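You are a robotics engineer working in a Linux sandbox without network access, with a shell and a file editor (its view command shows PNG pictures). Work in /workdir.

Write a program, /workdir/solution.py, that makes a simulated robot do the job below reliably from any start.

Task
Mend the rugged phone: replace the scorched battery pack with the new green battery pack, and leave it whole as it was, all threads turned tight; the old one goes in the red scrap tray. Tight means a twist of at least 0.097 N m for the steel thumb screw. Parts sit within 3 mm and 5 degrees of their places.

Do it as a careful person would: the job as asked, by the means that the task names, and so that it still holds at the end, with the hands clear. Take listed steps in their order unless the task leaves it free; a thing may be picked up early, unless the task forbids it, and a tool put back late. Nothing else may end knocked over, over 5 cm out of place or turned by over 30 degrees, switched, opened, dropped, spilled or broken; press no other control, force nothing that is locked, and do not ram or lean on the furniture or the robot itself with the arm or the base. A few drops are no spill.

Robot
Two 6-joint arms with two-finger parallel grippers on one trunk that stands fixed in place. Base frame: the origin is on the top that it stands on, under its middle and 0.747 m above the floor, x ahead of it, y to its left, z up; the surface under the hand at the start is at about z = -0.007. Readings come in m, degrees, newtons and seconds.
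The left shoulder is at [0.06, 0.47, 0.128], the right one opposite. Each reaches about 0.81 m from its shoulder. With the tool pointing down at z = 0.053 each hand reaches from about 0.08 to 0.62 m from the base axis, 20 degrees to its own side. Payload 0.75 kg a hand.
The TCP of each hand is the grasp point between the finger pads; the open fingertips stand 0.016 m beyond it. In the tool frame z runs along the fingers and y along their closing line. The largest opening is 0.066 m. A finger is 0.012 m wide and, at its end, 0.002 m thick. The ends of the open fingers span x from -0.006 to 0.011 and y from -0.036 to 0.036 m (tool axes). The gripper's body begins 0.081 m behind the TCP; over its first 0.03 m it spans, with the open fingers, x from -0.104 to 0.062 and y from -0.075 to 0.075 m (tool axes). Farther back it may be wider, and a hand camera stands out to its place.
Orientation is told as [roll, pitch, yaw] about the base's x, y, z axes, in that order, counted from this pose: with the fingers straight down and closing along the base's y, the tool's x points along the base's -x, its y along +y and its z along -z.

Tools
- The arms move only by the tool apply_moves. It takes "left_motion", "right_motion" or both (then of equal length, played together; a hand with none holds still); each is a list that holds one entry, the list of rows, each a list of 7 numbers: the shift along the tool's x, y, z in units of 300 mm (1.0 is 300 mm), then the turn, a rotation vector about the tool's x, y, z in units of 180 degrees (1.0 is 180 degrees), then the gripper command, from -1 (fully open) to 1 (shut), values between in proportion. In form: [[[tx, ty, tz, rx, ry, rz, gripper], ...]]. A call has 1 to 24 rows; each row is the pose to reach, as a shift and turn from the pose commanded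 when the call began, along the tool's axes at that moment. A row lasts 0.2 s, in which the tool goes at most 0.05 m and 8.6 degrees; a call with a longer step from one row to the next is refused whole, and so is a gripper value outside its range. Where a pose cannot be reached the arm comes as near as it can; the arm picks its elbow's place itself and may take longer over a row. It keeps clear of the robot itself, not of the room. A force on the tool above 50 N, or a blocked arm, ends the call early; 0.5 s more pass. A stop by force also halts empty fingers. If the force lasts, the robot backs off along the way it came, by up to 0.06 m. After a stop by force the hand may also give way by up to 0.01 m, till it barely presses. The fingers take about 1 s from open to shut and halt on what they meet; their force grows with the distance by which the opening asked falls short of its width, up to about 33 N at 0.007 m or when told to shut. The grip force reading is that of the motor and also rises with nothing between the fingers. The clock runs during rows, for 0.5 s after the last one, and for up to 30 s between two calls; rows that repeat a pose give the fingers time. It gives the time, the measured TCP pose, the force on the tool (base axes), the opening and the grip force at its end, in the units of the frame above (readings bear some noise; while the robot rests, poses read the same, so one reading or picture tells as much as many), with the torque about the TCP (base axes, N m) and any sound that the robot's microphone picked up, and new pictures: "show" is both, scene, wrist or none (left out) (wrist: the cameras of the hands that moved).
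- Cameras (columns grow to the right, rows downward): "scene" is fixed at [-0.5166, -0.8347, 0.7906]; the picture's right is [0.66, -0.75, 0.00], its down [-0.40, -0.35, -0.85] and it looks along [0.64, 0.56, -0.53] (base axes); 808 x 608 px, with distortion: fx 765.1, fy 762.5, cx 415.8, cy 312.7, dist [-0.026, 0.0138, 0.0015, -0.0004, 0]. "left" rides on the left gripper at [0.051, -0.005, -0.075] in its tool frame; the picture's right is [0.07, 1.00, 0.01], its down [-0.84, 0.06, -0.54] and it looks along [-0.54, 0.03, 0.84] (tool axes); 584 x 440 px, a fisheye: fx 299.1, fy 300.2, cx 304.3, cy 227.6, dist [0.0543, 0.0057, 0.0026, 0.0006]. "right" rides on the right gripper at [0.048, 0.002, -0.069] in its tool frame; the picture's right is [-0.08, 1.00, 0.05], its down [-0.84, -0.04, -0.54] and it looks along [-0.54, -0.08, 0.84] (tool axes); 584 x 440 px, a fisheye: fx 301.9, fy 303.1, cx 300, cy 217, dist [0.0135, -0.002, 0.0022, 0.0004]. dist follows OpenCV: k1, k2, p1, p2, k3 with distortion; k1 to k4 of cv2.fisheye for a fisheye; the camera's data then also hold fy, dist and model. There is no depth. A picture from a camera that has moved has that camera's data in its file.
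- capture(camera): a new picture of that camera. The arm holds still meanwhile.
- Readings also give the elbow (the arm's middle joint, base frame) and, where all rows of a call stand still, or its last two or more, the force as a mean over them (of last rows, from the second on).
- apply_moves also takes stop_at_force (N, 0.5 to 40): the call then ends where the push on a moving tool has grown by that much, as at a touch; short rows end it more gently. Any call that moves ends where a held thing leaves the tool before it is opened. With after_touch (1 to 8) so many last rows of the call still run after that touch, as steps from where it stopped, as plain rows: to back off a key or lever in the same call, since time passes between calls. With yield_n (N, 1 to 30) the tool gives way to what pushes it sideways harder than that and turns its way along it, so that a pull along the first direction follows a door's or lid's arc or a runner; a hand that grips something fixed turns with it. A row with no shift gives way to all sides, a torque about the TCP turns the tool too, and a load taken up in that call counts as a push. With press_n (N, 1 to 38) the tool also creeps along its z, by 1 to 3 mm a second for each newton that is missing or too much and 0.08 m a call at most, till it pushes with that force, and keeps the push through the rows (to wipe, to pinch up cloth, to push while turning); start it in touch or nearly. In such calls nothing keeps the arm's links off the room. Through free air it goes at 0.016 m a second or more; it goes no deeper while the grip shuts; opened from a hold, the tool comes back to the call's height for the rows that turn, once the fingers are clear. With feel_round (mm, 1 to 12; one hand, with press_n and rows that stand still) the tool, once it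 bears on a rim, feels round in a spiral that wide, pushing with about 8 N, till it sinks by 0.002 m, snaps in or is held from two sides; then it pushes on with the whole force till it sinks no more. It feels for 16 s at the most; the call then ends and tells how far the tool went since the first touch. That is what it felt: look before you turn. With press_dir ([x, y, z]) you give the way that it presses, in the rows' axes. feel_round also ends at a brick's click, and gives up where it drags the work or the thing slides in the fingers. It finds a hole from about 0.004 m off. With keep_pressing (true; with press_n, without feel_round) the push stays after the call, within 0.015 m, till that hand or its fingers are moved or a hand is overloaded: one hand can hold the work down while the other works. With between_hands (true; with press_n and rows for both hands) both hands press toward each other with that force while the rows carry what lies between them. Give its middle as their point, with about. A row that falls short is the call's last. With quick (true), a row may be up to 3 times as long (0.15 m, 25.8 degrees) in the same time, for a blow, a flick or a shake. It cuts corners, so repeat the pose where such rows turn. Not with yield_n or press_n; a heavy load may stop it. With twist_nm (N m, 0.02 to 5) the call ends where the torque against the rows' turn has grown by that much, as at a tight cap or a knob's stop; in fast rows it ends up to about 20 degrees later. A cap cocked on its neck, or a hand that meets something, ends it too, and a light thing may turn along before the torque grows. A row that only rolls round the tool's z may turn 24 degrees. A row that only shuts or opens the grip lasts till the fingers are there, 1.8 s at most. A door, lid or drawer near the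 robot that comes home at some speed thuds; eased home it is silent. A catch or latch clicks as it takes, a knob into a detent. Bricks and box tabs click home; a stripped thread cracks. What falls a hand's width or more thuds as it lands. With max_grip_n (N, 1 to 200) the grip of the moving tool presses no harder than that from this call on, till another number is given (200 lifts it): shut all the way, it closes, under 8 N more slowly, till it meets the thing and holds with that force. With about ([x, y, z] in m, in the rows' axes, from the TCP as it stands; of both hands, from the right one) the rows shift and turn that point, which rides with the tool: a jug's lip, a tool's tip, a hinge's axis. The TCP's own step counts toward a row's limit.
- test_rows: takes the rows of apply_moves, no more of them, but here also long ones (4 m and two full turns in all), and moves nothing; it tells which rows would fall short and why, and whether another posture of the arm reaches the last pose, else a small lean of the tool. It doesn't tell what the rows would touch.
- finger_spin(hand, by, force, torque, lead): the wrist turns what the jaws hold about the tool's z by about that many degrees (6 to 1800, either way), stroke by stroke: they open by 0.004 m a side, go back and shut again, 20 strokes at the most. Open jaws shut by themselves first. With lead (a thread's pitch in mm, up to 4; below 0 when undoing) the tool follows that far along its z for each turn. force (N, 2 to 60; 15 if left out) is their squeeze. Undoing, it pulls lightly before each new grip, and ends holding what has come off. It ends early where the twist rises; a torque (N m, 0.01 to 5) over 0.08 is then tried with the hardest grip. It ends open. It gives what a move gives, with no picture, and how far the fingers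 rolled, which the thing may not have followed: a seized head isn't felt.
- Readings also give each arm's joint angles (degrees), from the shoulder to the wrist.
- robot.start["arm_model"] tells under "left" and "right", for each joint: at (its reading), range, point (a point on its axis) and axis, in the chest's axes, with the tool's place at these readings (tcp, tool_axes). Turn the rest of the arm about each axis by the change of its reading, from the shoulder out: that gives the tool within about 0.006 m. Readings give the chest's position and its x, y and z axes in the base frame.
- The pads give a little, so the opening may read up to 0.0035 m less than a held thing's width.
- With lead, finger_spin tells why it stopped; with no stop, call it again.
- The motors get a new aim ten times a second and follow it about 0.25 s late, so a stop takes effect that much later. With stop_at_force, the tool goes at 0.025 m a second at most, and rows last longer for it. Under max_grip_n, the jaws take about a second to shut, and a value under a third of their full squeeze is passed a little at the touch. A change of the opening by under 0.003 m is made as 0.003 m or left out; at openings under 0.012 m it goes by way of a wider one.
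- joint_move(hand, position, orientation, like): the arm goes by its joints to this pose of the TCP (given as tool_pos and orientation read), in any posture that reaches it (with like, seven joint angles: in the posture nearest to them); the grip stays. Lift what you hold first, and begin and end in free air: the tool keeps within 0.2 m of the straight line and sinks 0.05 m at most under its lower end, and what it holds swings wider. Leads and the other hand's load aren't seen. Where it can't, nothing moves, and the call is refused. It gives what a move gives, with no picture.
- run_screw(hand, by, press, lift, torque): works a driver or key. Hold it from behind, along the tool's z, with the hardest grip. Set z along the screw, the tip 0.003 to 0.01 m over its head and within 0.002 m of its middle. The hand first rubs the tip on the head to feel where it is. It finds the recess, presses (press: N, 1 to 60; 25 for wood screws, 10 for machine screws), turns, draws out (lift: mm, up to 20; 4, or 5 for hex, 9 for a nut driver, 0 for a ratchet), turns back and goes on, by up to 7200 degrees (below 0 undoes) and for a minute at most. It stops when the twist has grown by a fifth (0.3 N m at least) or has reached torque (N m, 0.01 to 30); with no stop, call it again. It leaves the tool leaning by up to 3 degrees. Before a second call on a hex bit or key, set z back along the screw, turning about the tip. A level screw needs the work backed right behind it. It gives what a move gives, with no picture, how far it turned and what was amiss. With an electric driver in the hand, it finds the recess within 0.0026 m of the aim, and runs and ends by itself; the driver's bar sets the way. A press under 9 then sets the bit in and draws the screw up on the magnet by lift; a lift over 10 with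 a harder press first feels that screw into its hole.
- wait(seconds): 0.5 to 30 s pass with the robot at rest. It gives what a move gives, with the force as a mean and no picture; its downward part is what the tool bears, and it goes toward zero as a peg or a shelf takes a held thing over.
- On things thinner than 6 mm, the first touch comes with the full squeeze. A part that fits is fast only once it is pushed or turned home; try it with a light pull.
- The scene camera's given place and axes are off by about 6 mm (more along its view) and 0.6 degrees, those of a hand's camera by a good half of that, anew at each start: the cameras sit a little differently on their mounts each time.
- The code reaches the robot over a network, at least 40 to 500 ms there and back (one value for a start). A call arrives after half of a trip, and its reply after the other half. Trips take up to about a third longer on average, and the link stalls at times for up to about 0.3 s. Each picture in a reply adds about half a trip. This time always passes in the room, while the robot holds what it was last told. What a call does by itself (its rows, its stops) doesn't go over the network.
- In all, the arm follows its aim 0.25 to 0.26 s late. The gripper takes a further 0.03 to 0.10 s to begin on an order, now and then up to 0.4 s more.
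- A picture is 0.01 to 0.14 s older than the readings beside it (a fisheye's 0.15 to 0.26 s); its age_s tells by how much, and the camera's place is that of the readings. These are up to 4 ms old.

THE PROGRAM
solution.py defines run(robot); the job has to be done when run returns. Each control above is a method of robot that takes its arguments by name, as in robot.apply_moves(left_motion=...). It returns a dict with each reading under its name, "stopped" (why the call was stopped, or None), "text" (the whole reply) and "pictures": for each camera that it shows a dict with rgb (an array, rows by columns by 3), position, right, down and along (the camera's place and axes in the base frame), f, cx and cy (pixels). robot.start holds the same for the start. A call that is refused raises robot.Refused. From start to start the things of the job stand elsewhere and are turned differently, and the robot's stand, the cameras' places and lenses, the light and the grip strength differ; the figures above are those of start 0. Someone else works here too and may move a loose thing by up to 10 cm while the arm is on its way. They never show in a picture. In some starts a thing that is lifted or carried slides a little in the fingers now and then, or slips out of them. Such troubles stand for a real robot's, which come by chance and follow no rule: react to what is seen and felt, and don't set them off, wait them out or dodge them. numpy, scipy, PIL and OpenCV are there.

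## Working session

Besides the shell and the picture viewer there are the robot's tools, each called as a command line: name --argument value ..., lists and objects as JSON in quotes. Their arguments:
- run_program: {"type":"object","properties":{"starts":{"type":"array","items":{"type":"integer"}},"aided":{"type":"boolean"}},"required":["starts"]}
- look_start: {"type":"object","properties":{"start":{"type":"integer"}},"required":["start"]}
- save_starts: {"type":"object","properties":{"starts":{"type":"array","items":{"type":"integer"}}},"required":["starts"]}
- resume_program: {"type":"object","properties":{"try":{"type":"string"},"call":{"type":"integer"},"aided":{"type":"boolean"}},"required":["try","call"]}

Start 0 reads:
time: 0.0
left_tool_pos: [0.2878, -0.0115, 0.2115]
left_orientation: [0.5, 0.2, -0.5]
left_contact_force: [-0.7, -0.6, 0.0]
left_torque: [-0.03, 0.0, -0.02]
left_finger_gap: 0.0661
left_gripper_force: 0.0
left_joint angles: [64.7, 47.8, 0.0, 17.4, 0.0, 115.4, 64.2]
left_elbow: [0.172, 0.2328, 0.285]
right_tool_pos: [0.3389, -0.4346, 0.2547]
right_orientation: [-0.1, 1.1, 0.1]
right_contact_force: [0.0, 0.3, 0.2]
right_torque: [-0.01, -0.03, -0.03]
right_finger_gap: 0.0661
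right_gripper_force: 0.1
right_joint angles: [7.2, -13.9, 0.0, 100.0, 0.0, 95.1, 7.1]
right_elbow: [0.0461, -0.4721, 0.4343]
chest position: [0.0002, -0.0001, 0.128]
chest axes: [[1.0, 0.0003, 0.0], [-0.0003, 1.0, 0.0], [0.0, 0.0, 1.0]]
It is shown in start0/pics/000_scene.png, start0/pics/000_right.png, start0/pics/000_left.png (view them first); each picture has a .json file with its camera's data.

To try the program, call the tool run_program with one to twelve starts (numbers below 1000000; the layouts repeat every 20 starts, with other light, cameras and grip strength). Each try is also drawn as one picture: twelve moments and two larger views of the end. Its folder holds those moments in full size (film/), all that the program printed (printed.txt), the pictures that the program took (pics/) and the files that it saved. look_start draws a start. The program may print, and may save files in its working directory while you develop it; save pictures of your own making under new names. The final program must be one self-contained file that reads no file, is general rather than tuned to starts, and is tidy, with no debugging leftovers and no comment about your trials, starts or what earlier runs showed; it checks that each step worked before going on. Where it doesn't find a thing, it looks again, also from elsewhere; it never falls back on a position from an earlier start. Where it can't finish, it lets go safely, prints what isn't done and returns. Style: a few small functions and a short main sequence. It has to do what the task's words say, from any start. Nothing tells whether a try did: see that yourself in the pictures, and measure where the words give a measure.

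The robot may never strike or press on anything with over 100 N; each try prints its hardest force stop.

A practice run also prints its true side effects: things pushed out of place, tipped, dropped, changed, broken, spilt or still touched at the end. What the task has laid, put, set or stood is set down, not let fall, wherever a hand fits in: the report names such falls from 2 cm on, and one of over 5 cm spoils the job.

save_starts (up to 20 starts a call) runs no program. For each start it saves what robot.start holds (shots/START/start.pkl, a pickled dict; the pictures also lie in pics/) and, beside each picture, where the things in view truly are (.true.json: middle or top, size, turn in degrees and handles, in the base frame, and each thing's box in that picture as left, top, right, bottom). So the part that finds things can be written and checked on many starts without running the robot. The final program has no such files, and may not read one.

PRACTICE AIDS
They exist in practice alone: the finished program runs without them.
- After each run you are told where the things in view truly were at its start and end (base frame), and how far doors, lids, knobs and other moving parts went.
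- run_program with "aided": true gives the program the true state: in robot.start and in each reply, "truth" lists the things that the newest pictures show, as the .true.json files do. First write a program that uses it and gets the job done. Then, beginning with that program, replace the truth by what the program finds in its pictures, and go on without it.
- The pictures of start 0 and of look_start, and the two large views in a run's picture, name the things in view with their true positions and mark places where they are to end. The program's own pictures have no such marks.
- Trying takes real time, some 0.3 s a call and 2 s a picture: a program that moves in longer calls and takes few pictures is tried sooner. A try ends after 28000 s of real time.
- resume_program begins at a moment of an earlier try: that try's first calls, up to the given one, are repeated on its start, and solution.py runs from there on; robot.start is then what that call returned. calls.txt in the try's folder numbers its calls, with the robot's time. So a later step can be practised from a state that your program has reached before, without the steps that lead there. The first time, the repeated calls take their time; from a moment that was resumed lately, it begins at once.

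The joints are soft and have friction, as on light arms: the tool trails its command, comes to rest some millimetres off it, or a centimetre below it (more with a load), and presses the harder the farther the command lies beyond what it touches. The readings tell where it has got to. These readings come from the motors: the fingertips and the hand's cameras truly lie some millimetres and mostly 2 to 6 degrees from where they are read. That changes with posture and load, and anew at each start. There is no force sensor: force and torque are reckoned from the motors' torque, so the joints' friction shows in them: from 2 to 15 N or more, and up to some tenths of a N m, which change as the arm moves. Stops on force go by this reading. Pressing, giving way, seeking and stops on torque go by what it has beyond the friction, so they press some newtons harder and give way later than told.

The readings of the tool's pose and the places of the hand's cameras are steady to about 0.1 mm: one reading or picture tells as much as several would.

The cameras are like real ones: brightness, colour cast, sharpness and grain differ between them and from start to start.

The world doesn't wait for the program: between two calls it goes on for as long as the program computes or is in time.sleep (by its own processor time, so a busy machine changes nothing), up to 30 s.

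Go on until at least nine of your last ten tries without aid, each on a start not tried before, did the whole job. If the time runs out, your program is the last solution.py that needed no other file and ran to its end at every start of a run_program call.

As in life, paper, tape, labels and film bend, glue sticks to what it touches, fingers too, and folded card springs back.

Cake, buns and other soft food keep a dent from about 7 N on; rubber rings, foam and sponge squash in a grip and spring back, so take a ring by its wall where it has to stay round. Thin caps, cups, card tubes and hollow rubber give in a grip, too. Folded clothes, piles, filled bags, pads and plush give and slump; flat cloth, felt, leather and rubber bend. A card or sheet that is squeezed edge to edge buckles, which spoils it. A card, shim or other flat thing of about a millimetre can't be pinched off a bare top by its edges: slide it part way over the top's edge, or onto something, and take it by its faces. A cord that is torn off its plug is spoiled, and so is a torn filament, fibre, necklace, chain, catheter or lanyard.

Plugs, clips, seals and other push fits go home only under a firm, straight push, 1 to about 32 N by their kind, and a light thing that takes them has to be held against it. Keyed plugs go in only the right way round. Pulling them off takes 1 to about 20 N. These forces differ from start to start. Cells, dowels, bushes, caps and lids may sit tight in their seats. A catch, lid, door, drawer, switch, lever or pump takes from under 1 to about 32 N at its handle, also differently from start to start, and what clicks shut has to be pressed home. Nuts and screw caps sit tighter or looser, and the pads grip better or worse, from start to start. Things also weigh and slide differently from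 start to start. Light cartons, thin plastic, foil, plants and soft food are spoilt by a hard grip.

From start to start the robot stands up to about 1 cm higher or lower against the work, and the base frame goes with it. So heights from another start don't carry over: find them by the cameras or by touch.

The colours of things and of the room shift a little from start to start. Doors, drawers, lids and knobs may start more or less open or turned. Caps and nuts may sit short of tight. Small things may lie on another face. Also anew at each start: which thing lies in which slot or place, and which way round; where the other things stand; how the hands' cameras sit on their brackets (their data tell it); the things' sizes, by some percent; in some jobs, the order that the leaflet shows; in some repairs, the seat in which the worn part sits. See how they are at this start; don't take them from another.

```bash
cd /workdir; ls -laR . | head -50; cat start0/pics/*.json
```

```text
.:
total 16
drwxr-xr-x  4 agent agent 4096 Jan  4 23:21 .
drwxr-xr-x 22 root  root  4096 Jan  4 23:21 ..
drwxr-xr-x  2 agent agent 4096 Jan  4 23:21 pics
drwxr-xr-x  3 agent agent 4096 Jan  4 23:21 start0

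./pics:
total 8
drwxr-xr-x 2 agent agent 4096 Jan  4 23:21 .
drwxr-xr-x 4 agent agent 4096 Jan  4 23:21 ..

./start0:
total 12
drwxr-xr-x 3 agent agent 4096 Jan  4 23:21 .
drwxr-xr-x 4 agent agent 4096 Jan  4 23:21 ..
drwxr-xr-x 2 agent agent 4096 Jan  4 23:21 pics

./start0/pics:
total 1356
drwxr-xr-x 2 agent agent   4096 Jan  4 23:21 .
drwxr-xr-x 3 agent agent   4096 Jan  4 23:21 ..
-rw-r--r-- 1 agent agent    272 Jan  1  1970 000_left.json
-rw-r--r-- 1 agent agent 351368 Jan  1  1970 000_left.png
-rw-r--r-- 1 agent agent    275 Jan  1  1970 000_right.json
-rw-r--r-- 1 agent agent 360314 Jan  1  1970 000_right.png
-rw-r--r-- 1 agent agent    278 Jan  1  1970 000_scene.json
-rw-r--r-- 1 agent agent 654230 Jan  1  1970 000_scene.png
{"position": [0.2373, -0.0163, 0.2862], "right": [-0.0552, 0.9985, -0.0002], "down": [0.84, 0.0465, 0.5406], "along": [0.5398, 0.0297, -0.8413], "f": 299.1, "cx": 304.3, "cy": 227.6, "fy": 300.2, "dist": [0.0543, 0.0057, 0.0026, 0.0006], "model": "fisheye", "age_s": 0.21}{"position": [0.2918, -0.4316, 0.3227], "right": [0.0774, 0.9957, -0.0519], "down": [0.8501, -0.0387, 0.5252], "along": [0.521, -0.0848, -0.8494], "f": 301.9, "cx": 300.0, "cy": 217.0, "fy": 303.1, "dist": [0.0135, -0.002, 0.0022, 0.0004], "model": "fisheye", "age_s": 0.171}{"position": [-0.5166, -0.8347, 0.7906], "right": [0.6583, -0.7527, 0.0], "down": [-0.4006, -0.3503, -0.8467], "along": [0.6373, 0.5574, -0.5321], "f": 765.1, "cx": 415.8, "cy": 312.7, "fy": 762.5, "dist": [-0.026, 0.0138, 0.0015, -0.0004, 0], "model": "radial", "age_s": 0.071}
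```

View /workdir/start0/pics/000_scene.png

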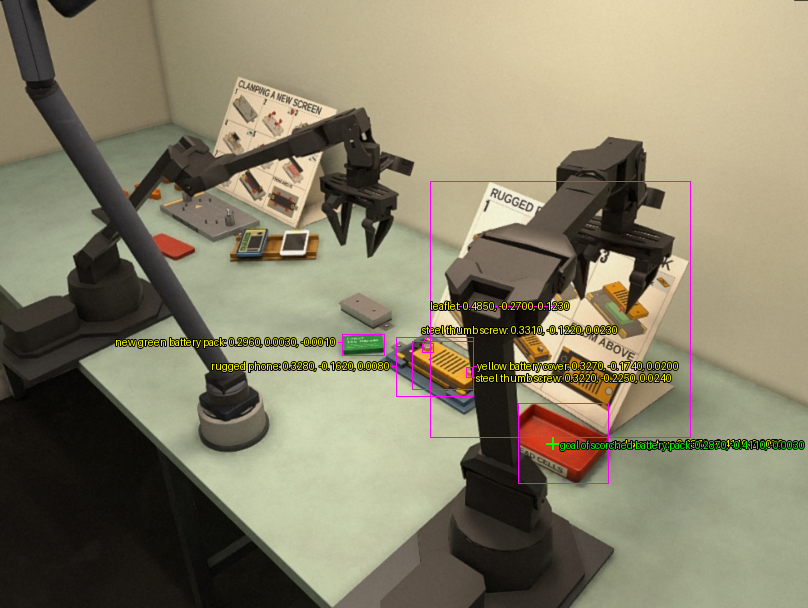

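View /workdir/start0/pics/000_right.png

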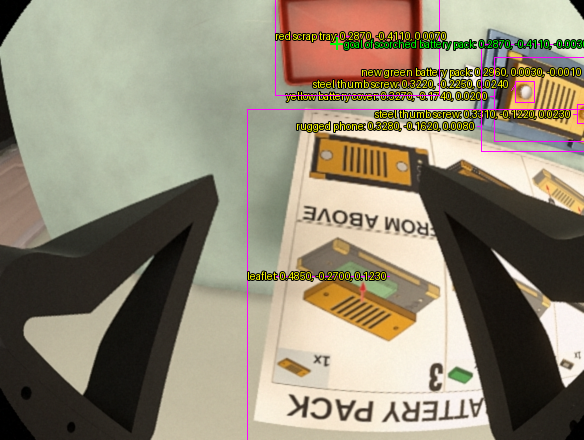

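View /workdir/start0/pics/000_left.png

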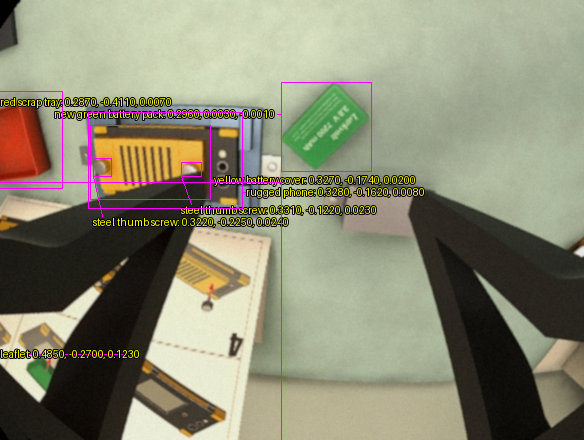

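save_starts --starts '[0,1,2,3,4,5,6,7,8,9,10,11,12,13,14,15,16,17,18,19]'

```text
shots/0: start.pkl, pics/000_scene.true.json, pics/000_right.true.json, pics/000_left.true.json
shots/1: start.pkl, pics/000_scene.true.json, pics/000_right.true.json, pics/000_left.true.json
shots/2: start.pkl, pics/000_scene.true.json, pics/000_right.true.json, pics/000_left.true.json
shots/3: start.pkl, pics/000_scene.true.json, pics/000_right.true.json, pics/000_left.true.json
shots/4: start.pkl, pics/000_scene.true.json, pics/000_right.true.json, pics/000_left.true.json
shots/5: start.pkl, pics/000_scene.true.json, pics/000_right.true.json, pics/000_left.true.json
shots/6: start.pkl, pics/000_scene.true.json, pics/000_right.true.json, pics/000_left.true.json
shots/7: start.pkl, pics/000_scene.true.json, pics/000_right.true.json, pics/000_left.true.json
shots/8: start.pkl, pics/000_scene.true.json, pics/000_right.true.json, pics/000_left.true.json
shots/9: start.pkl, pics/000_scene.true.json, pics/000_right.true.json, pics/000_left.true.json
shots/10: start.pkl, pics/000_scene.true.json, pics/000_right.true.json, pics/000_left.true.json
shots/11: start.pkl, pics/000_scene.true.json, pics/000_right.true.json, pics/000_left.true.json
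shots/12: start.pkl, pics/000_scene.true.json, pics/000_right.true.json, pics/000_left.true.json
shots/13: start.pkl, pics/000_scene.true.json, pics/000_right.true.json, pics/000_left.true.json
shots/14: start.pkl, pics/000_scene.true.json, pics/000_right.true.json, pics/000_left.true.json
shots/15: start.pkl, pics/000_scene.true.json, pics/000_right.true.json, pics/000_left.true.json
shots/16: start.pkl, pics/000_scene.true.json, pics/000_right.true.json, pics/000_left.true.json
shots/17: start.pkl, pics/000_scene.true.json, pics/000_right.true.json, pics/000_left.true.json
shots/18: start.pkl, pics/000_scene.true.json, pics/000_right.true.json, pics/000_left.true.json
shots/19: start.pkl, pics/000_scene.true.json, pics/000_right.true.json, pics/000_left.true.json
```

```bash
cd /workdir; nproc; free -g; python3 -c "import cv2, scipy, numpy; print(cv2.__version__, scipy.__version__, numpy.__version__)"; pip list 2>/dev/null | head -50; ls shots/0 shots/0/pics; cat shots/0/pics/000_scene.true.json; echo; cat shots/0/pics/000_left.true.json; python3 -c "
import pickle
d=pickle.load(open('shots/0/start.pkl','rb'))
for k,v in d.items():
    if k=='pictures':
        for c,p in v.items(): print(c,{a:(b if a!='rgb' else b.shape) for a,b in p.items()})
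    else: print(k,v)
"
```

```text
2
               total        used        free      shared  buff/cache   available
Mem:               3           0           3           0           0           3
Swap:              0           0           0
4.12.0 1.16.1 2.3.5
shots/0:
pics
start.pkl

shots/0/pics:
000_left.json
000_left.png
000_left.true.json
000_right.json
000_right.png
000_right.true.json
000_scene.json
000_scene.png
000_scene.true.json
{"time_s": 0.0, "things": [{"name": "new green battery pack", "centre": [0.296, 0.003, -0.001], "size": [0.074, 0.047, 0.012], "yaw": -43.0, "tilt": 0, "foot_top_z": [-0.007, 0.005], "box": [342, 334, 384, 355]}, {"name": "yellow battery cover", "centre": [0.327, -0.174, 0.02], "size": [0.124, 0.056, 0.011], "yaw": -95.0, "tilt": 0, "foot_top_z": [0.014, 0.025], "box": [412, 341, 473, 389]}, {"name": "steel thumb screw", "centre": [0.331, -0.122, 0.023], "size": [0.017, 0.017, 0.025], "yaw": 157.0, "tilt": 0, "foot_top_z": [0.01, 0.035], "box": [422, 343, 433, 352]}, {"name": "steel thumb screw", "centre": [0.322, -0.225, 0.024], "size": [0.017, 0.017, 0.025], "yaw": -164.0, "tilt": 0, "foot_top_z": [0.011, 0.036], "box": [466, 367, 472, 377]}, {"name": "red scrap tray", "top": [0.287, -0.411, -0.003], "size": [0.124, 0.082], "yaw": -88.0}, {"name": "red scrap tray", "centre": [0.287, -0.411, 0.007], "size": [0.136, 0.093, 0.028], "yaw": -88.0, "tilt": 0, "foot_top_z": [-0.007, 0.021], "box": [518, 403, 608, 483]}, {"name": "rugged phone", "centre": [0.328, -0.162, 0.008], "size": [0.163, 0.078, 0.014], "yaw": -95.0, "tilt": 0, "foot_top_z": [0.001, 0.014], "box": [396, 337, 473, 396]}, {"name": "leaflet", "centre": [0.485, -0.27, 0.123], "size": [0.411, 0.188, 0.26], "yaw": -98.0, "tilt": 0, "foot_top_z": [-0.007, 0.253], "box": [430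, 181, 690, 437]}]}
{"time_s": 0.0, "things": [{"name": "new green battery pack", "centre": [0.296, 0.003, -0.001], "size": [0.074, 0.047, 0.012], "yaw": -43.0, "tilt": 0, "foot_top_z": [-0.007, 0.005], "box": [281, 82, 371, 171]}, {"name": "yellow battery cover", "centre": [0.327, -0.174, 0.02], "size": [0.124, 0.056, 0.011], "yaw": -95.0, "tilt": 0, "foot_top_z": [0.014, 0.025], "box": [90, 125, 210, 199]}, {"name": "steel thumb screw", "centre": [0.331, -0.122, 0.023], "size": [0.017, 0.017, 0.025], "yaw": 157.0, "tilt": 0, "foot_top_z": [0.01, 0.035], "box": [181, 162, 201, 176]}, {"name": "steel thumb screw", "centre": [0.322, -0.225, 0.024], "size": [0.017, 0.017, 0.025], "yaw": -164.0, "tilt": 0, "foot_top_z": [0.011, 0.036], "box": [93, 158, 111, 176]}, {"name": "red scrap tray", "top": [0.287, -0.411, -0.003], "size": [0.124, 0.082], "yaw": -88.0}, {"name": "red scrap tray", "centre": [0.287, -0.411, 0.007], "size": [0.136, 0.093, 0.028], "yaw": -88.0, "tilt": 0, "foot_top_z": [-0.007, 0.021], "box": [-43, 91, 62, 188]}, {"name": "rugged phone", "centre": [0.328, -0.162, 0.008], "size": [0.163, 0.078, 0.014], "yaw": -95.0, "tilt": 0, "foot_top_z": [0.001, 0.014], "box": [88, 112, 242, 208]}, {"name": "leaflet", "centre": [0.485, -0.27, 0.123], "size": [0.411, 0.188, 0.26], "yaw": -98.0, "tilt": 0, "foot_top_z": [-0.007, 0.253], "box": [-30, 182, 281, 531]}]}stopped None
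text time: 0.0
left_tool_pos: [0.2878, -0.0115, 0.2115]
left_orientation: [0.5, 0.2, -0.5]
left_contact_force: [-0.7, -0.6, 0.0]
left_torque: [-0.03, 0.0, -0.02]
left_finger_gap: 0.0661
left_gripper_force: 0.0
left_joint angles: [64.7, 47.8, 0.0, 17.4, 0.0, 115.4, 64.2]
left_elbow: [0.172, 0.2328, 0.285]
right_tool_pos: [0.3389, -0.4346, 0.2547]
right_orientation: [-0.1, 1.1, 0.1]
right_contact_force: [0.0, 0.3, 0.2]
right_torque: [-0.01, -0.03, -0.03]
right_finger_gap: 0.0661
right_gripper_force: 0.1
right_joint angles: [7.2, -13.9, 0.0, 100.0, 0.0, 95.1, 7.1]
right_elbow: [0.0461, -0.4721, 0.4343]
chest position: [0.0002, -0.0001, 0.128]
chest axes: [[1.0, 0.0003, 0.0], [-0.0003, 1.0, 0.0], [0.0, 0.0, 1.0]]
time 0.0
left_tool_pos [0.2878, -0.0115, 0.2115]
left_orientation [0.5, 0.2, -0.5]
left_contact_force [-0.7, -0.6, 0.0]
left_torque [-0.03, 0.0, -0.02]
left_finger_gap 0.0661
left_gripper_force 0.0
left_joint angles [64.7, 47.8, 0.0, 17.4, 0.0, 115.4, 64.2]
left_elbow [0.172, 0.2328, 0.285]
right_tool_pos [0.3389, -0.4346, 0.2547]
right_orientation [-0.1, 1.1, 0.1]
right_contact_force [0.0, 0.3, 0.2]
right_torque [-0.01, -0.03, -0.03]
right_finger_gap 0.0661
right_gripper_force 0.1
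right_joint angles [7.2, -13.9, 0.0, 100.0, 0.0, 95.1, 7.1]
right_elbow [0.0461, -0.4721, 0.4343]
chest position [0.0002, -0.0001, 0.128]
chest axes [[1.0, 0.0003, 0.0], [-0.0003, 1.0, 0.0], [0.0, 0.0, 1.0]]
scene {'position': array([-0.5166, -0.8347,  0.7906]), 'right': array([ 0.6583, -0.7527,  0.    ]), 'down': array([-0.4006, -0.3503, -0.8467]), 'along': array([ 0.6373,  0.5574, -0.5321]), 'f': 765.1, 'cx': 415.8, 'cy': 312.7, 'fy': 762.5, 'dist': array([-0.026 ,  0.0138,  0.0015, -0.0004,  0.    ]), 'model': 'radial', 'age_s': 0.071, 'rgb': (608, 808, 3)}
right {'position': array([ 0.2918, -0.4316,  0.3227]), 'right': array([ 0.0774,  0.9957, -0.0519]), 'down': array([ 0.8501, -0.0387,  0.5252]), 'along': array([ 0.521 , -0.0848, -0.8494]), 'f': 301.9, 'cx': 300.0, 'cy': 217.0, 'fy': 303.1, 'dist': array([ 0.0135, -0.002 ,  0.0022,  0.0004]), 'model': 'fisheye', 'age_s': 0.171, 'rgb': (440, 584, 3)}
left {'position': array([ 0.2373, -0.0163,  0.2862]), 'right': array([-5.520e-02,  9.985e-01, -2.000e-04]), 'down': array([0.84  , 0.0465, 0.5406]), 'along': array([ 0.5398,  0.0297, -0.8413]), 'f': 299.1, 'cx': 304.3, 'cy': 227.6, 'fy': 300.2, 'dist': array([0.0543, 0.0057, 0.0026, 0.0006]), 'model': 'fisheye', 'age_s': 0.21, 'rgb': (440, 584, 3)}
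arm_model {'left': {'at': [64.69, 47.81, 0.01, 17.38, 0.04, 115.38, 64.15], 'range': [[-175.0, 175.0], [-104.0, 70.0], [0.0, 0.0], [2.0, 178.0], [-175.0, 175.0], [-105.0, 126.0], [-175.0, 175.0]], 'point': [[0.06, 0.47, -0.048], [0.06, 0.47, 0.0], [0.06, 0.47, 0.0], [0.1721, 0.2329, 0.1574], [0.2497, 0.0688, 0.2413], [0.2885, -0.0133, 0.2832], [0.288, -0.0124, 0.1785]], 'axis': [[0.0, 0.0, -1.0], [0.904, 0.4275, 0.0], [0.0, 0.0, 0.0], [0.904, 0.4275, 0.0], [-0.3881, 0.8206, -0.4196], [0.9041, 0.4272, -0.0007], [0.0049, -0.0087, 1.0]], 'slides': [False, False, False, False, False, False, False], 'tcp': [0.2876, -0.0115, 0.0835], 'tool_axes': [[-1.0, 0.0089, 0.0041], [0.009, 0.9999, 0.0087], [-0.0041, 0.0087, -1.0]]}, 'right': {'at': [7.23, -13.94, 0.0, 99.97, 0.04, 95.13, 7.09], 'range': [[-175.0, 175.0], [-104.0, 70.0], [0.0, 0.0], [2.0, 178.0], [-175.0, 175.0], [-105.0, 126.0], [-175.0, 175.0]], 'point': [[0.06, -0.47, -0.048], [0.06, -0.47, 0.0], [0.06, -0.47, 0.0], [0.0457, -0.4718, 0.3055], [0.2436, -0.4467, 0.3194], [0.3426, -0.4342, 0.3263], [0.3405, -0.4344, 0.2216]], 'axis': [[0.0, 0.0, 1.0], [-0.1258, 0.9921, 0.0], [0.0, 0.0, 0.0], [-0.1258, 0.9921, 0.0], [0.9897, 0.1255, 0.0693], [-0.1258, 0.9921, 0.0007], [-0.0201, -0.0019, -0.9998]], 'slides': [False, False, False, False, False, False, False], 'tcp': [0.3386, -0.4345, 0.1266], 'tool_axes': [[-0.9998, -0.0016, 0.0193], [-0.0017, 1.0, -0.0018], [-0.0193, -0.0019, -0.9998]]}}
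```

```bash
cd /workdir; python3 -c "
import json,pickle
for s in range(20):
    th={}
    for c in ['scene','left','right']:
        for t in json.load(open(f'shots/{s}/pics/000_{c}.true.json'))['things']:
            if 'centre' in t: th[(t['name'],tuple(t['centre']))]=t
    d=pickle.load(open(f'shots/{s}/start.pkl','rb'))
    print('---',s,d['left_tool_pos'],d['right_tool_pos'],d['pictures']['scene']['position'])
    for k in sorted(th):
        t=th[k]; print('  ',t['name'][:22].ljust(22),t['centre'],t['size'],t['yaw'],t['tilt'],t['foot_top_z'])
"
python3 -c "
from PIL import Image
for k in range(4):
    W=Image.new('RGB',(808*2,608*3))
    for i in range(6):
        s=k*6+i
        if s<20: W.paste(Image.open(f'shots/{s}/pics/000_scene.png'),((i%2)*808,(i//2)*608))
    W.save(f'/tmp/sc{k}.png')
"
```

```text
--- 0 [0.2878, -0.0115, 0.2115] [0.3389, -0.4346, 0.2547] [-0.5166 -0.8347  0.7906]
   leaflet                [0.485, -0.27, 0.123] [0.411, 0.188, 0.26] -98.0 0 [-0.007, 0.253]
   new green battery pack [0.296, 0.003, -0.001] [0.074, 0.047, 0.012] -43.0 0 [-0.007, 0.005]
   red scrap tray         [0.287, -0.411, 0.007] [0.136, 0.093, 0.028] -88.0 0 [-0.007, 0.021]
   rugged phone           [0.328, -0.162, 0.008] [0.163, 0.078, 0.014] -95.0 0 [0.001, 0.014]
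   steel thumb screw      [0.322, -0.225, 0.024] [0.017, 0.017, 0.025] -164.0 0 [0.011, 0.036]
   steel thumb screw      [0.331, -0.122, 0.023] [0.017, 0.017, 0.025] 157.0 0 [0.01, 0.035]
   yellow battery cover   [0.327, -0.174, 0.02] [0.124, 0.056, 0.011] -95.0 0 [0.014, 0.025]
--- 1 [0.3948, 0.4679, 0.2576] [0.3093, -0.4003, 0.2648] [-0.5491  0.8907  0.7877]
   leaflet                [0.556, 0.734, 0.12] [0.391, 0.179, 0.247] -91.0 0 [-0.004, 0.243]
   new green battery pack [0.211, 0.09, 0.003] [0.078, 0.049, 0.012] -54.0 0 [-0.004, 0.009]
   new white screen       [0.391, 0.487, 0.015] [0.13, 0.061, 0.003] -106.0 0 [0.014, 0.017]
   red press pad          [0.174, 0.656, 0.002] [0.114, 0.052, 0.01] -63.0 0 [-0.004, 0.007]
   red scrap tray         [0.253, -0.356, 0.01] [0.13, 0.097, 0.028] -93.0 0 [-0.004, 0.024]
   ribbed parts rest      [0.35, 0.499, 0.005] [0.103, 0.179, 0.017] -106.0 0 [-0.004, 0.014]
   rugged phone           [0.286, -0.111, 0.012] [0.173, 0.082, 0.014] -91.0 0 [0.005, 0.019]
   screenless blue phone  [0.305, 0.512, 0.018] [0.122, 0.057, 0.009] -106.0 0 [0.014, 0.022]
   steel thumb screw      [0.285, -0.178, 0.028] [0.018, 0.018, 0.026] -140.0 0 [0.015, 0.041]
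   steel thumb screw      [0.287, -0.069, 0.028] [0.018, 0.018, 0.026] -91.0 0 [0.014, 0.041]
   yellow battery cover   [0.286, -0.124, 0.025] [0.132, 0.06, 0.011] -91.0 0 [0.019, 0.03]
--- 2 [0.3399, 0.0932, 0.216] [0.2981, -0.1888, 0.2724] [-0.0021 -0.1319  0.9364]
   leaflet                [0.593, -0.113, 0.138] [0.441, 0.202, 0.278] -92.0 0 [-0.001, 0.278]
   new green battery pack [0.228, 0.104, 0.006] [0.08, 0.05, 0.013] 67.0 0 [-0.001, 0.012]
   red scrap tray         [0.344, -0.254, 0.014] [0.135, 0.093, 0.029] -107.0 0 [-0.001, 0.029]
   rugged phone           [0.368, -0.021, 0.015] [0.177, 0.084, 0.015] -94.0 0 [0.008, 0.022]
   screenless blue phone  [0.356, 0.498, 0.021] [0.121, 0.056, 0.008] -83.0 0 [0.017, 0.025]
   steel thumb screw      [0.363, -0.089, 0.031] [0.018, 0.018, 0.027] -94.0 0 [0.018, 0.044]
   steel thumb screw      [0.371, 0.022, 0.032] [0.018, 0.018, 0.027] 110.0 0 [0.019, 0.046]
   yellow battery cover   [0.367, -0.034, 0.028] [0.135, 0.061, 0.012] -94.0 0 [0.022, 0.034]
--- 3 [0.2867, 0.016, 0.212] [0.3428, -0.3378, 0.3013] [-0.1773  0.2865  0.741 ]
   leaflet                [0.541, -0.051, 0.139] [0.447, 0.205, 0.282] -94.0 0 [-0.002, 0.28]
   new green battery pack [0.368, 0.026, 0.003] [0.074, 0.047, 0.012] 19.0 0 [-0.002, 0.009]
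   red scrap tray         [0.254, -0.348, 0.012] [0.132, 0.095, 0.028] -100.0 0 [-0.002, 0.026]
   rugged phone           [0.302, -0.108, 0.012] [0.164, 0.078, 0.014] -93.0 0 [0.005, 0.019]
   steel thumb screw      [0.299, -0.171, 0.027] [0.017, 0.017, 0.025] 38.0 0 [0.015, 0.04]
   steel thumb screw      [0.304, -0.068, 0.028] [0.017, 0.017, 0.025] -10.0 0 [0.015, 0.04]
   yellow battery cover   [0.301, -0.12, 0.024] [0.125, 0.057, 0.011] -93.0 0 [0.019, 0.03]
--- 4 [0.287, 0.0001, 0.211] [0.286, -0.3053, 0.313] [ 0.039  -0.097   0.9952]
   leaflet                [0.575, -0.083, 0.135] [0.435, 0.2, 0.275] -90.0 0 [-0.003, 0.272]
   new green battery pack [0.173, 0.112, 0.003] [0.072, 0.045, 0.011] 85.0 0 [-0.003, 0.008]
   red scrap tray         [0.294, -0.381, 0.012] [0.139, 0.095, 0.029] -73.0 0 [-0.003, 0.026]
   rugged phone           [0.332, -0.139, 0.011] [0.159, 0.076, 0.013] -91.0 0 [0.005, 0.018]
   steel thumb screw      [0.331, -0.201, 0.026] [0.016, 0.016, 0.024] -91.0 0 [0.014, 0.038]
   steel thumb screw      [0.333, -0.101, 0.026] [0.016, 0.016, 0.024] -86.0 0 [0.014, 0.038]
   yellow battery cover   [0.332, -0.151, 0.023] [0.121, 0.055, 0.01] -91.0 0 [0.018, 0.028]
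--- 5 [0.3476, 0.0546, 0.2065] [0.2923, -0.1984, 0.282] [-0.0725 -0.2308  1.2841]
   leaflet                [0.568, 0.052, 0.135] [0.454, 0.208, 0.287] -81.0 0 [-0.008, 0.278]
   new green battery pack [0.29, 0.102, -0.002] [0.075, 0.047, 0.012] -100.0 0 [-0.008, 0.004]
   red scrap tray         [0.372, -0.325, 0.006] [0.132, 0.095, 0.028] -97.0 0 [-0.008, 0.02]
   rugged phone           [0.37, -0.084, 0.007] [0.165, 0.079, 0.014] -87.0 0 [0.0, 0.014]
   steel thumb screw      [0.368, -0.044, 0.022] [0.017, 0.017, 0.025] 32.0 0 [0.01, 0.035]
   steel thumb screw      [0.374, -0.148, 0.022] [0.017, 0.017, 0.025] -87.0 0 [0.009, 0.034]
   yellow battery cover   [0.371, -0.096, 0.019] [0.126, 0.057, 0.011] -87.0 0 [0.014, 0.024]
--- 6 [0.3218, 0.1468, 0.2419] [0.3224, -0.1412, 0.2159] [-0.2112  0.2844  0.8608]
   leaflet                [0.521, -0.068, 0.124] [0.398, 0.182, 0.251] -77.0 0 [-0.002, 0.249]
   new green battery pack [0.101, 0.222, 0.005] [0.081, 0.051, 0.013] 63.0 0 [-0.002, 0.011]
   red scrap tray         [0.294, -0.252, 0.012] [0.132, 0.097, 0.028] -71.0 0 [-0.002, 0.027]
   rugged phone           [0.298, 0.003, 0.014] [0.178, 0.085, 0.015] -84.0 0 [0.007, 0.022]
   screenless blue phone  [0.241, 0.522, 0.022] [0.122, 0.057, 0.008] -46.0 0 [0.018, 0.026]
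   steel thumb screw      [0.293, 0.046, 0.032] [0.018, 0.018, 0.027] 139.0 0 [0.018, 0.045]
   steel thumb screw      [0.305, -0.066, 0.031] [0.018, 0.018, 0.027] -5.0 0 [0.018, 0.045]
   yellow battery cover   [0.299, -0.01, 0.027] [0.136, 0.062, 0.012] -84.0 0 [0.022, 0.033]
--- 7 [0.3323, 0.118, 0.2158] [0.3689, -0.1935, 0.2168] [-0.3149  0.4263  0.5905]
   leaflet                [0.538, -0.113, 0.136] [0.431, 0.198, 0.272] -86.0 0 [0.0, 0.272]
   new green battery pack [0.251, 0.21, 0.006] [0.075, 0.048, 0.012] -147.0 0 [0.0, 0.012]
   red scrap tray         [0.329, -0.236, 0.014] [0.138, 0.094, 0.028] -87.0 0 [0.0, 0.028]
   rugged phone           [0.339, -0.013, 0.014] [0.166, 0.079, 0.014] -93.0 0 [0.008, 0.021]
   screenless blue phone  [0.349, 0.487, 0.023] [0.118, 0.055, 0.009] -58.0 0 [0.019, 0.027]
   steel thumb screw      [0.336, -0.078, 0.031] [0.017, 0.017, 0.025] 168.0 0 [0.018, 0.043]
   steel thumb screw      [0.341, 0.027, 0.03] [0.017, 0.017, 0.025] -93.0 0 [0.017, 0.042]
   yellow battery cover   [0.339, -0.025, 0.027] [0.127, 0.057, 0.011] -93.0 0 [0.021, 0.032]
--- 8 [0.2866, 0.209, 0.2837] [0.3416, -0.0767, 0.2102] [-0.0745 -0.3869  0.7794]
   leaflet                [0.518, 0.16, 0.12] [0.392, 0.18, 0.247] -84.0 0 [-0.004, 0.243]
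   new green battery pack [0.242, 0.271, 0.002] [0.073, 0.046, 0.012] 103.0 0 [-0.004, 0.007]
   red scrap tray         [0.312, -0.171, 0.01] [0.132, 0.097, 0.029] -75.0 0 [-0.004, 0.025]
   rugged phone           [0.296, 0.068, 0.01] [0.162, 0.077, 0.013] -83.0 0 [0.004, 0.017]
   steel thumb screw      [0.292, 0.107, 0.025] [0.016, 0.016, 0.025] 172.0 0 [0.013, 0.038]
   steel thumb screw      [0.304, 0.006, 0.025] [0.016, 0.016, 0.025] -83.0 0 [0.013, 0.037]
   yellow battery cover   [0.298, 0.057, 0.022] [0.123, 0.056, 0.011] -83.0 0 [0.017, 0.028]
--- 9 [0.3193, 0.1521, 0.2382] [0.3328, -0.1139, 0.212] [-0.0249 -0.1794  1.2848]
   leaflet                [0.544, 0.212, 0.135] [0.438, 0.201, 0.276] -73.0 0 [-0.003, 0.273]
   new green battery pack [0.223, 0.171, 0.003] [0.071, 0.045, 0.011] 99.0 0 [-0.003, 0.008]
   red scrap tray         [0.382, -0.156, 0.011] [0.133, 0.094, 0.028] -83.0 0 [-0.003, 0.025]
   rugged phone           [0.357, 0.071, 0.011] [0.157, 0.075, 0.013] -83.0 0 [0.005, 0.018]
   steel thumb screw      [0.353, 0.109, 0.025] [0.016, 0.016, 0.024] -83.0 0 [0.013, 0.037]
   steel thumb screw      [0.364, 0.01, 0.027] [0.016, 0.016, 0.024] -34.0 0 [0.015, 0.039]
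   yellow battery cover   [0.358, 0.06, 0.023] [0.12, 0.054, 0.01] -83.0 0 [0.018, 0.028]
--- 10 [0.3312, 0.1235, 0.2489] [0.3154, -0.1558, 0.2089] [-0.1854 -0.5293  0.7149]
   leaflet                [0.44, 0.006, 0.128] [0.433, 0.198, 0.273] -96.0 0 [-0.009, 0.264]
   new green battery pack [0.156, 0.209, -0.003] [0.082, 0.052, 0.013] 137.0 0 [-0.009, 0.004]
   red scrap tray         [0.182, -0.237, 0.005] [0.132, 0.092, 0.028] -98.0 0 [-0.009, 0.019]
   rugged phone           [0.243, -0.006, 0.007] [0.181, 0.086, 0.015] -96.0 0 [-0.001, 0.015]
   steel thumb screw      [0.235, -0.076, 0.023] [0.018, 0.018, 0.027] -96.0 0 [0.01, 0.037]
   steel thumb screw      [0.248, 0.038, 0.025] [0.018, 0.018, 0.027] 132.0 0 [0.011, 0.038]
   yellow battery cover   [0.241, -0.019, 0.02] [0.138, 0.062, 0.012] -96.0 0 [0.015, 0.026]
--- 11 [0.3327, 0.1177, 0.2155] [0.3185, -0.1497, 0.2156] [-0.6784 -0.7301  0.7686]
   leaflet                [0.46, 0.022, 0.136] [0.434, 0.199, 0.274] -93.0 0 [-0.001, 0.273]
   new green battery pack [0.056, 0.266, 0.005] [0.077, 0.049, 0.012] -137.0 0 [-0.001, 0.011]
   red scrap tray         [0.209, -0.239, 0.014] [0.13, 0.099, 0.03] -85.0 0 [-0.001, 0.029]
   rugged phone           [0.244, 0.006, 0.014] [0.17, 0.081, 0.014] -95.0 0 [0.007, 0.021]
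   steel thumb screw      [0.238, -0.06, 0.03] [0.017, 0.017, 0.026] -136.0 0 [0.018, 0.043]
   steel thumb screw      [0.247, 0.047, 0.03] [0.017, 0.017, 0.026] -95.0 0 [0.017, 0.043]
   yellow battery cover   [0.243, -0.006, 0.027] [0.13, 0.059, 0.011] -95.0 0 [0.021, 0.033]
--- 12 [0.3656, 0.2009, 0.2098] [0.2837, -0.0415, 0.2458] [-0.1248  0.389   0.8164]
   leaflet                [0.529, 0.074, 0.118] [0.398, 0.183, 0.252] -82.0 0 [-0.008, 0.244]
   new green battery pack [0.149, 0.221, -0.001] [0.078, 0.05, 0.012] 134.0 0 [-0.008, 0.005]
   red scrap tray         [0.279, -0.181, 0.007] [0.137, 0.097, 0.03] -75.0 0 [-0.008, 0.022]
   rugged phone           [0.329, 0.075, 0.008] [0.173, 0.083, 0.014] -93.0 0 [0.001, 0.015]
   steel thumb screw      [0.325, 0.008, 0.024] [0.018, 0.018, 0.026] 67.0 0 [0.011, 0.037]
   steel thumb screw      [0.331, 0.117, 0.025] [0.018, 0.018, 0.026] 167.0 0 [0.012, 0.038]
   yellow battery cover   [0.328, 0.062, 0.021] [0.132, 0.06, 0.011] -93.0 0 [0.015, 0.027]
--- 13 [0.3503, 0.0241, 0.2063] [0.3808, -0.4006, 0.2415] [-0.1639 -0.4516  0.8283]
   leaflet                [0.536, 0.017, 0.122] [0.414, 0.19, 0.261] -90.0 0 [-0.009, 0.253]
   new green battery pack [0.222, -0.038, -0.003] [0.077, 0.049, 0.012] -156.0 0 [-0.009, 0.004]
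   red scrap tray         [0.302, -0.336, 0.006] [0.136, 0.093, 0.03] -96.0 0 [-0.009, 0.021]
   rugged phone           [0.347, -0.088, 0.007] [0.171, 0.081, 0.014] -96.0 0 [-0.001, 0.014]
   screenless blue phone  [0.343, 0.417, 0.012] [0.134, 0.063, 0.008] -43.0 0 [0.008, 0.016]
   steel thumb screw      [0.341, -0.154, 0.023] [0.017, 0.017, 0.026] -21.0 0 [0.01, 0.036]
   steel thumb screw      [0.351, -0.047, 0.022] [0.017, 0.017, 0.026] -96.0 0 [0.009, 0.035]
   yellow battery cover   [0.346, -0.101, 0.019] [0.13, 0.059, 0.011] -96.0 0 [0.014, 0.025]
--- 14 [0.3438, 0.0772, 0.2105] [0.4214, -0.297, 0.2126] [-0.1323 -0.4812  0.7745]
   leaflet                [0.536, 0.073, 0.127] [0.416, 0.191, 0.263] -90.0 0 [-0.004, 0.259]
   new green battery pack [0.26, 0.118, 0.002] [0.073, 0.046, 0.011] -14.0 0 [-0.004, 0.007]
   red scrap tray         [0.325, -0.256, 0.011] [0.133, 0.095, 0.03] -79.0 0 [-0.004, 0.026]
   rugged phone           [0.337, -0.021, 0.01] [0.16, 0.076, 0.013] -92.0 0 [0.004, 0.017]
   screenless blue phone  [0.361, 0.484, 0.019] [0.131, 0.061, 0.008] -61.0 0 [0.015, 0.023]
   steel thumb screw      [0.335, -0.083, 0.025] [0.016, 0.016, 0.024] -92.0 0 [0.013, 0.037]
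   steel thumb screw      [0.338, 0.018, 0.025] [0.016, 0.016, 0.024] -92.0 0 [0.013, 0.037]
   yellow battery cover   [0.337, -0.033, 0.022] [0.122, 0.055, 0.011] -92.0 0 [0.017, 0.028]
--- 15 [0.3263, 0.1344, 0.2448] [0.271, -0.0951, 0.2752] [-0.306  -0.5272  0.62  ]
   leaflet                [0.58, 0.044, 0.13] [0.42, 0.193, 0.266] -91.0 0 [-0.003, 0.262]
   new green battery pack [0.133, 0.108, 0.002] [0.071, 0.045, 0.011] 122.0 0 [-0.003, 0.008]
   red scrap tray         [0.324, -0.187, 0.011] [0.129, 0.097, 0.029] -83.0 0 [-0.003, 0.026]
   rugged phone           [0.363, 0.057, 0.011] [0.157, 0.075, 0.013] -96.0 0 [0.004, 0.017]
   steel thumb screw      [0.357, -0.004, 0.026] [0.016, 0.016, 0.024] 175.0 0 [0.014, 0.038]
   steel thumb screw      [0.367, 0.095, 0.026] [0.016, 0.016, 0.024] 125.0 0 [0.014, 0.037]
   yellow battery cover   [0.362, 0.046, 0.023] [0.12, 0.054, 0.01] -96.0 0 [0.017, 0.028]
--- 16 [0.396, 0.4696, 0.2855] [0.3801, -0.4269, 0.292] [-0.098   0.5064  0.9453]
   leaflet                [0.532, -0.085, 0.122] [0.389, 0.178, 0.246] -98.0 0 [0.0, 0.245]
   leaflet                [0.623, 0.696, 0.122] [0.389, 0.178, 0.246] -93.0 0 [0.0, 0.245]
   new green battery pack [0.227, -0.173, 0.005] [0.074, 0.046, 0.012] 105.0 0 [0.0, 0.011]
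   new white screen       [0.357, 0.473, 0.018] [0.129, 0.06, 0.003] -53.0 0 [0.016, 0.019]
   red press pad          [0.272, 0.641, 0.004] [0.125, 0.057, 0.009] -120.0 0 [0.0, 0.009]
   red scrap tray         [0.28, -0.38, 0.014] [0.14, 0.097, 0.029] -113.0 0 [0.0, 0.028]
   ribbed parts rest      [0.322, 0.446, 0.008] [0.114, 0.185, 0.017] -53.0 0 [0.0, 0.016]
   rugged phone           [0.324, -0.139, 0.014] [0.163, 0.077, 0.014] -93.0 0 [0.007, 0.021]
   screenless blue phone  [0.283, 0.417, 0.02] [0.124, 0.058, 0.008] -53.0 0 [0.016, 0.024]
   steel thumb screw      [0.32, -0.202, 0.029] [0.016, 0.016, 0.025] -118.0 0 [0.017, 0.042]
   steel thumb screw      [0.326, -0.1, 0.029] [0.016, 0.016, 0.025] -111.0 0 [0.017, 0.042]
   yellow battery cover   [0.323, -0.151, 0.026] [0.124, 0.056, 0.011] -93.0 0 [0.021, 0.031]
--- 17 [0.3067, 0.1768, 0.2698] [0.3218, -0.1418, 0.2093] [-0.1559  0.5145  0.7734]
   leaflet                [0.413, 0.011, 0.122] [0.406, 0.186, 0.256] -87.0 0 [-0.006, 0.25]
   new green battery pack [0.14, 0.258, 0.0] [0.071, 0.045, 0.011] 109.0 0 [-0.006, 0.005]
   red scrap tray         [0.237, -0.225, 0.008] [0.138, 0.095, 0.029] -94.0 0 [-0.006, 0.023]
   rugged phone           [0.24, 0.014, 0.008] [0.157, 0.075, 0.013] -89.0 0 [0.001, 0.014]
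   steel thumb screw      [0.239, 0.052, 0.022] [0.016, 0.016, 0.024] -89.0 0 [0.01, 0.034]
   steel thumb screw      [0.241, -0.046, 0.023] [0.016, 0.016, 0.024] -135.0 0 [0.011, 0.035]
   yellow battery cover   [0.24, 0.003, 0.02] [0.119, 0.054, 0.01] -89.0 0 [0.014, 0.025]
--- 18 [0.2872, -0.002, 0.2091] [0.3975, -0.4305, 0.2696] [-0.3433 -0.6025  0.662 ]
   leaflet                [0.449, -0.02, 0.136] [0.45, 0.206, 0.284] -92.0 0 [-0.006, 0.278]
   new green battery pack [0.158, 0.016, 0.0] [0.077, 0.049, 0.012] 128.0 0 [-0.006, 0.006]
   red scrap tray         [0.215, -0.316, 0.008] [0.134, 0.094, 0.029] -104.0 0 [-0.006, 0.023]
   rugged phone           [0.259, -0.075, 0.009] [0.171, 0.081, 0.014] -93.0 0 [0.002, 0.016]
   steel thumb screw      [0.255, -0.141, 0.025] [0.017, 0.017, 0.026] -93.0 0 [0.012, 0.038]
   steel thumb screw      [0.261, -0.033, 0.026] [0.017, 0.017, 0.026] 72.0 0 [0.013, 0.039]
   yellow battery cover   [0.258, -0.087, 0.022] [0.13, 0.059, 0.011] -93.0 0 [0.016, 0.028]
--- 19 [0.3622, 0.2072, 0.2083] [0.3337, -0.1117, 0.2423] [-0.228  -0.3094  0.8419]
   leaflet                [0.458, 0.075, 0.125] [0.426, 0.195, 0.269] -94.0 0 [-0.01, 0.259]
   new green battery pack [0.151, 0.276, -0.003] [0.081, 0.051, 0.013] -132.0 0 [-0.01, 0.003]
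   red scrap tray         [0.238, -0.223, 0.005] [0.139, 0.097, 0.029] -99.0 0 [-0.01, 0.019]
   rugged phone           [0.257, 0.023, 0.006] [0.179, 0.085, 0.015] -88.0 0 [-0.001, 0.014]
   steel thumb screw      [0.256, 0.066, 0.023] [0.018, 0.018, 0.027] -88.0 0 [0.009, 0.036]
   steel thumb screw      [0.26, -0.047, 0.023] [0.018, 0.018, 0.027] -88.0 0 [0.009, 0.036]
   yellow battery cover   [0.258, 0.01, 0.02] [0.137, 0.062, 0.012] -88.0 0 [0.014, 0.025]
```

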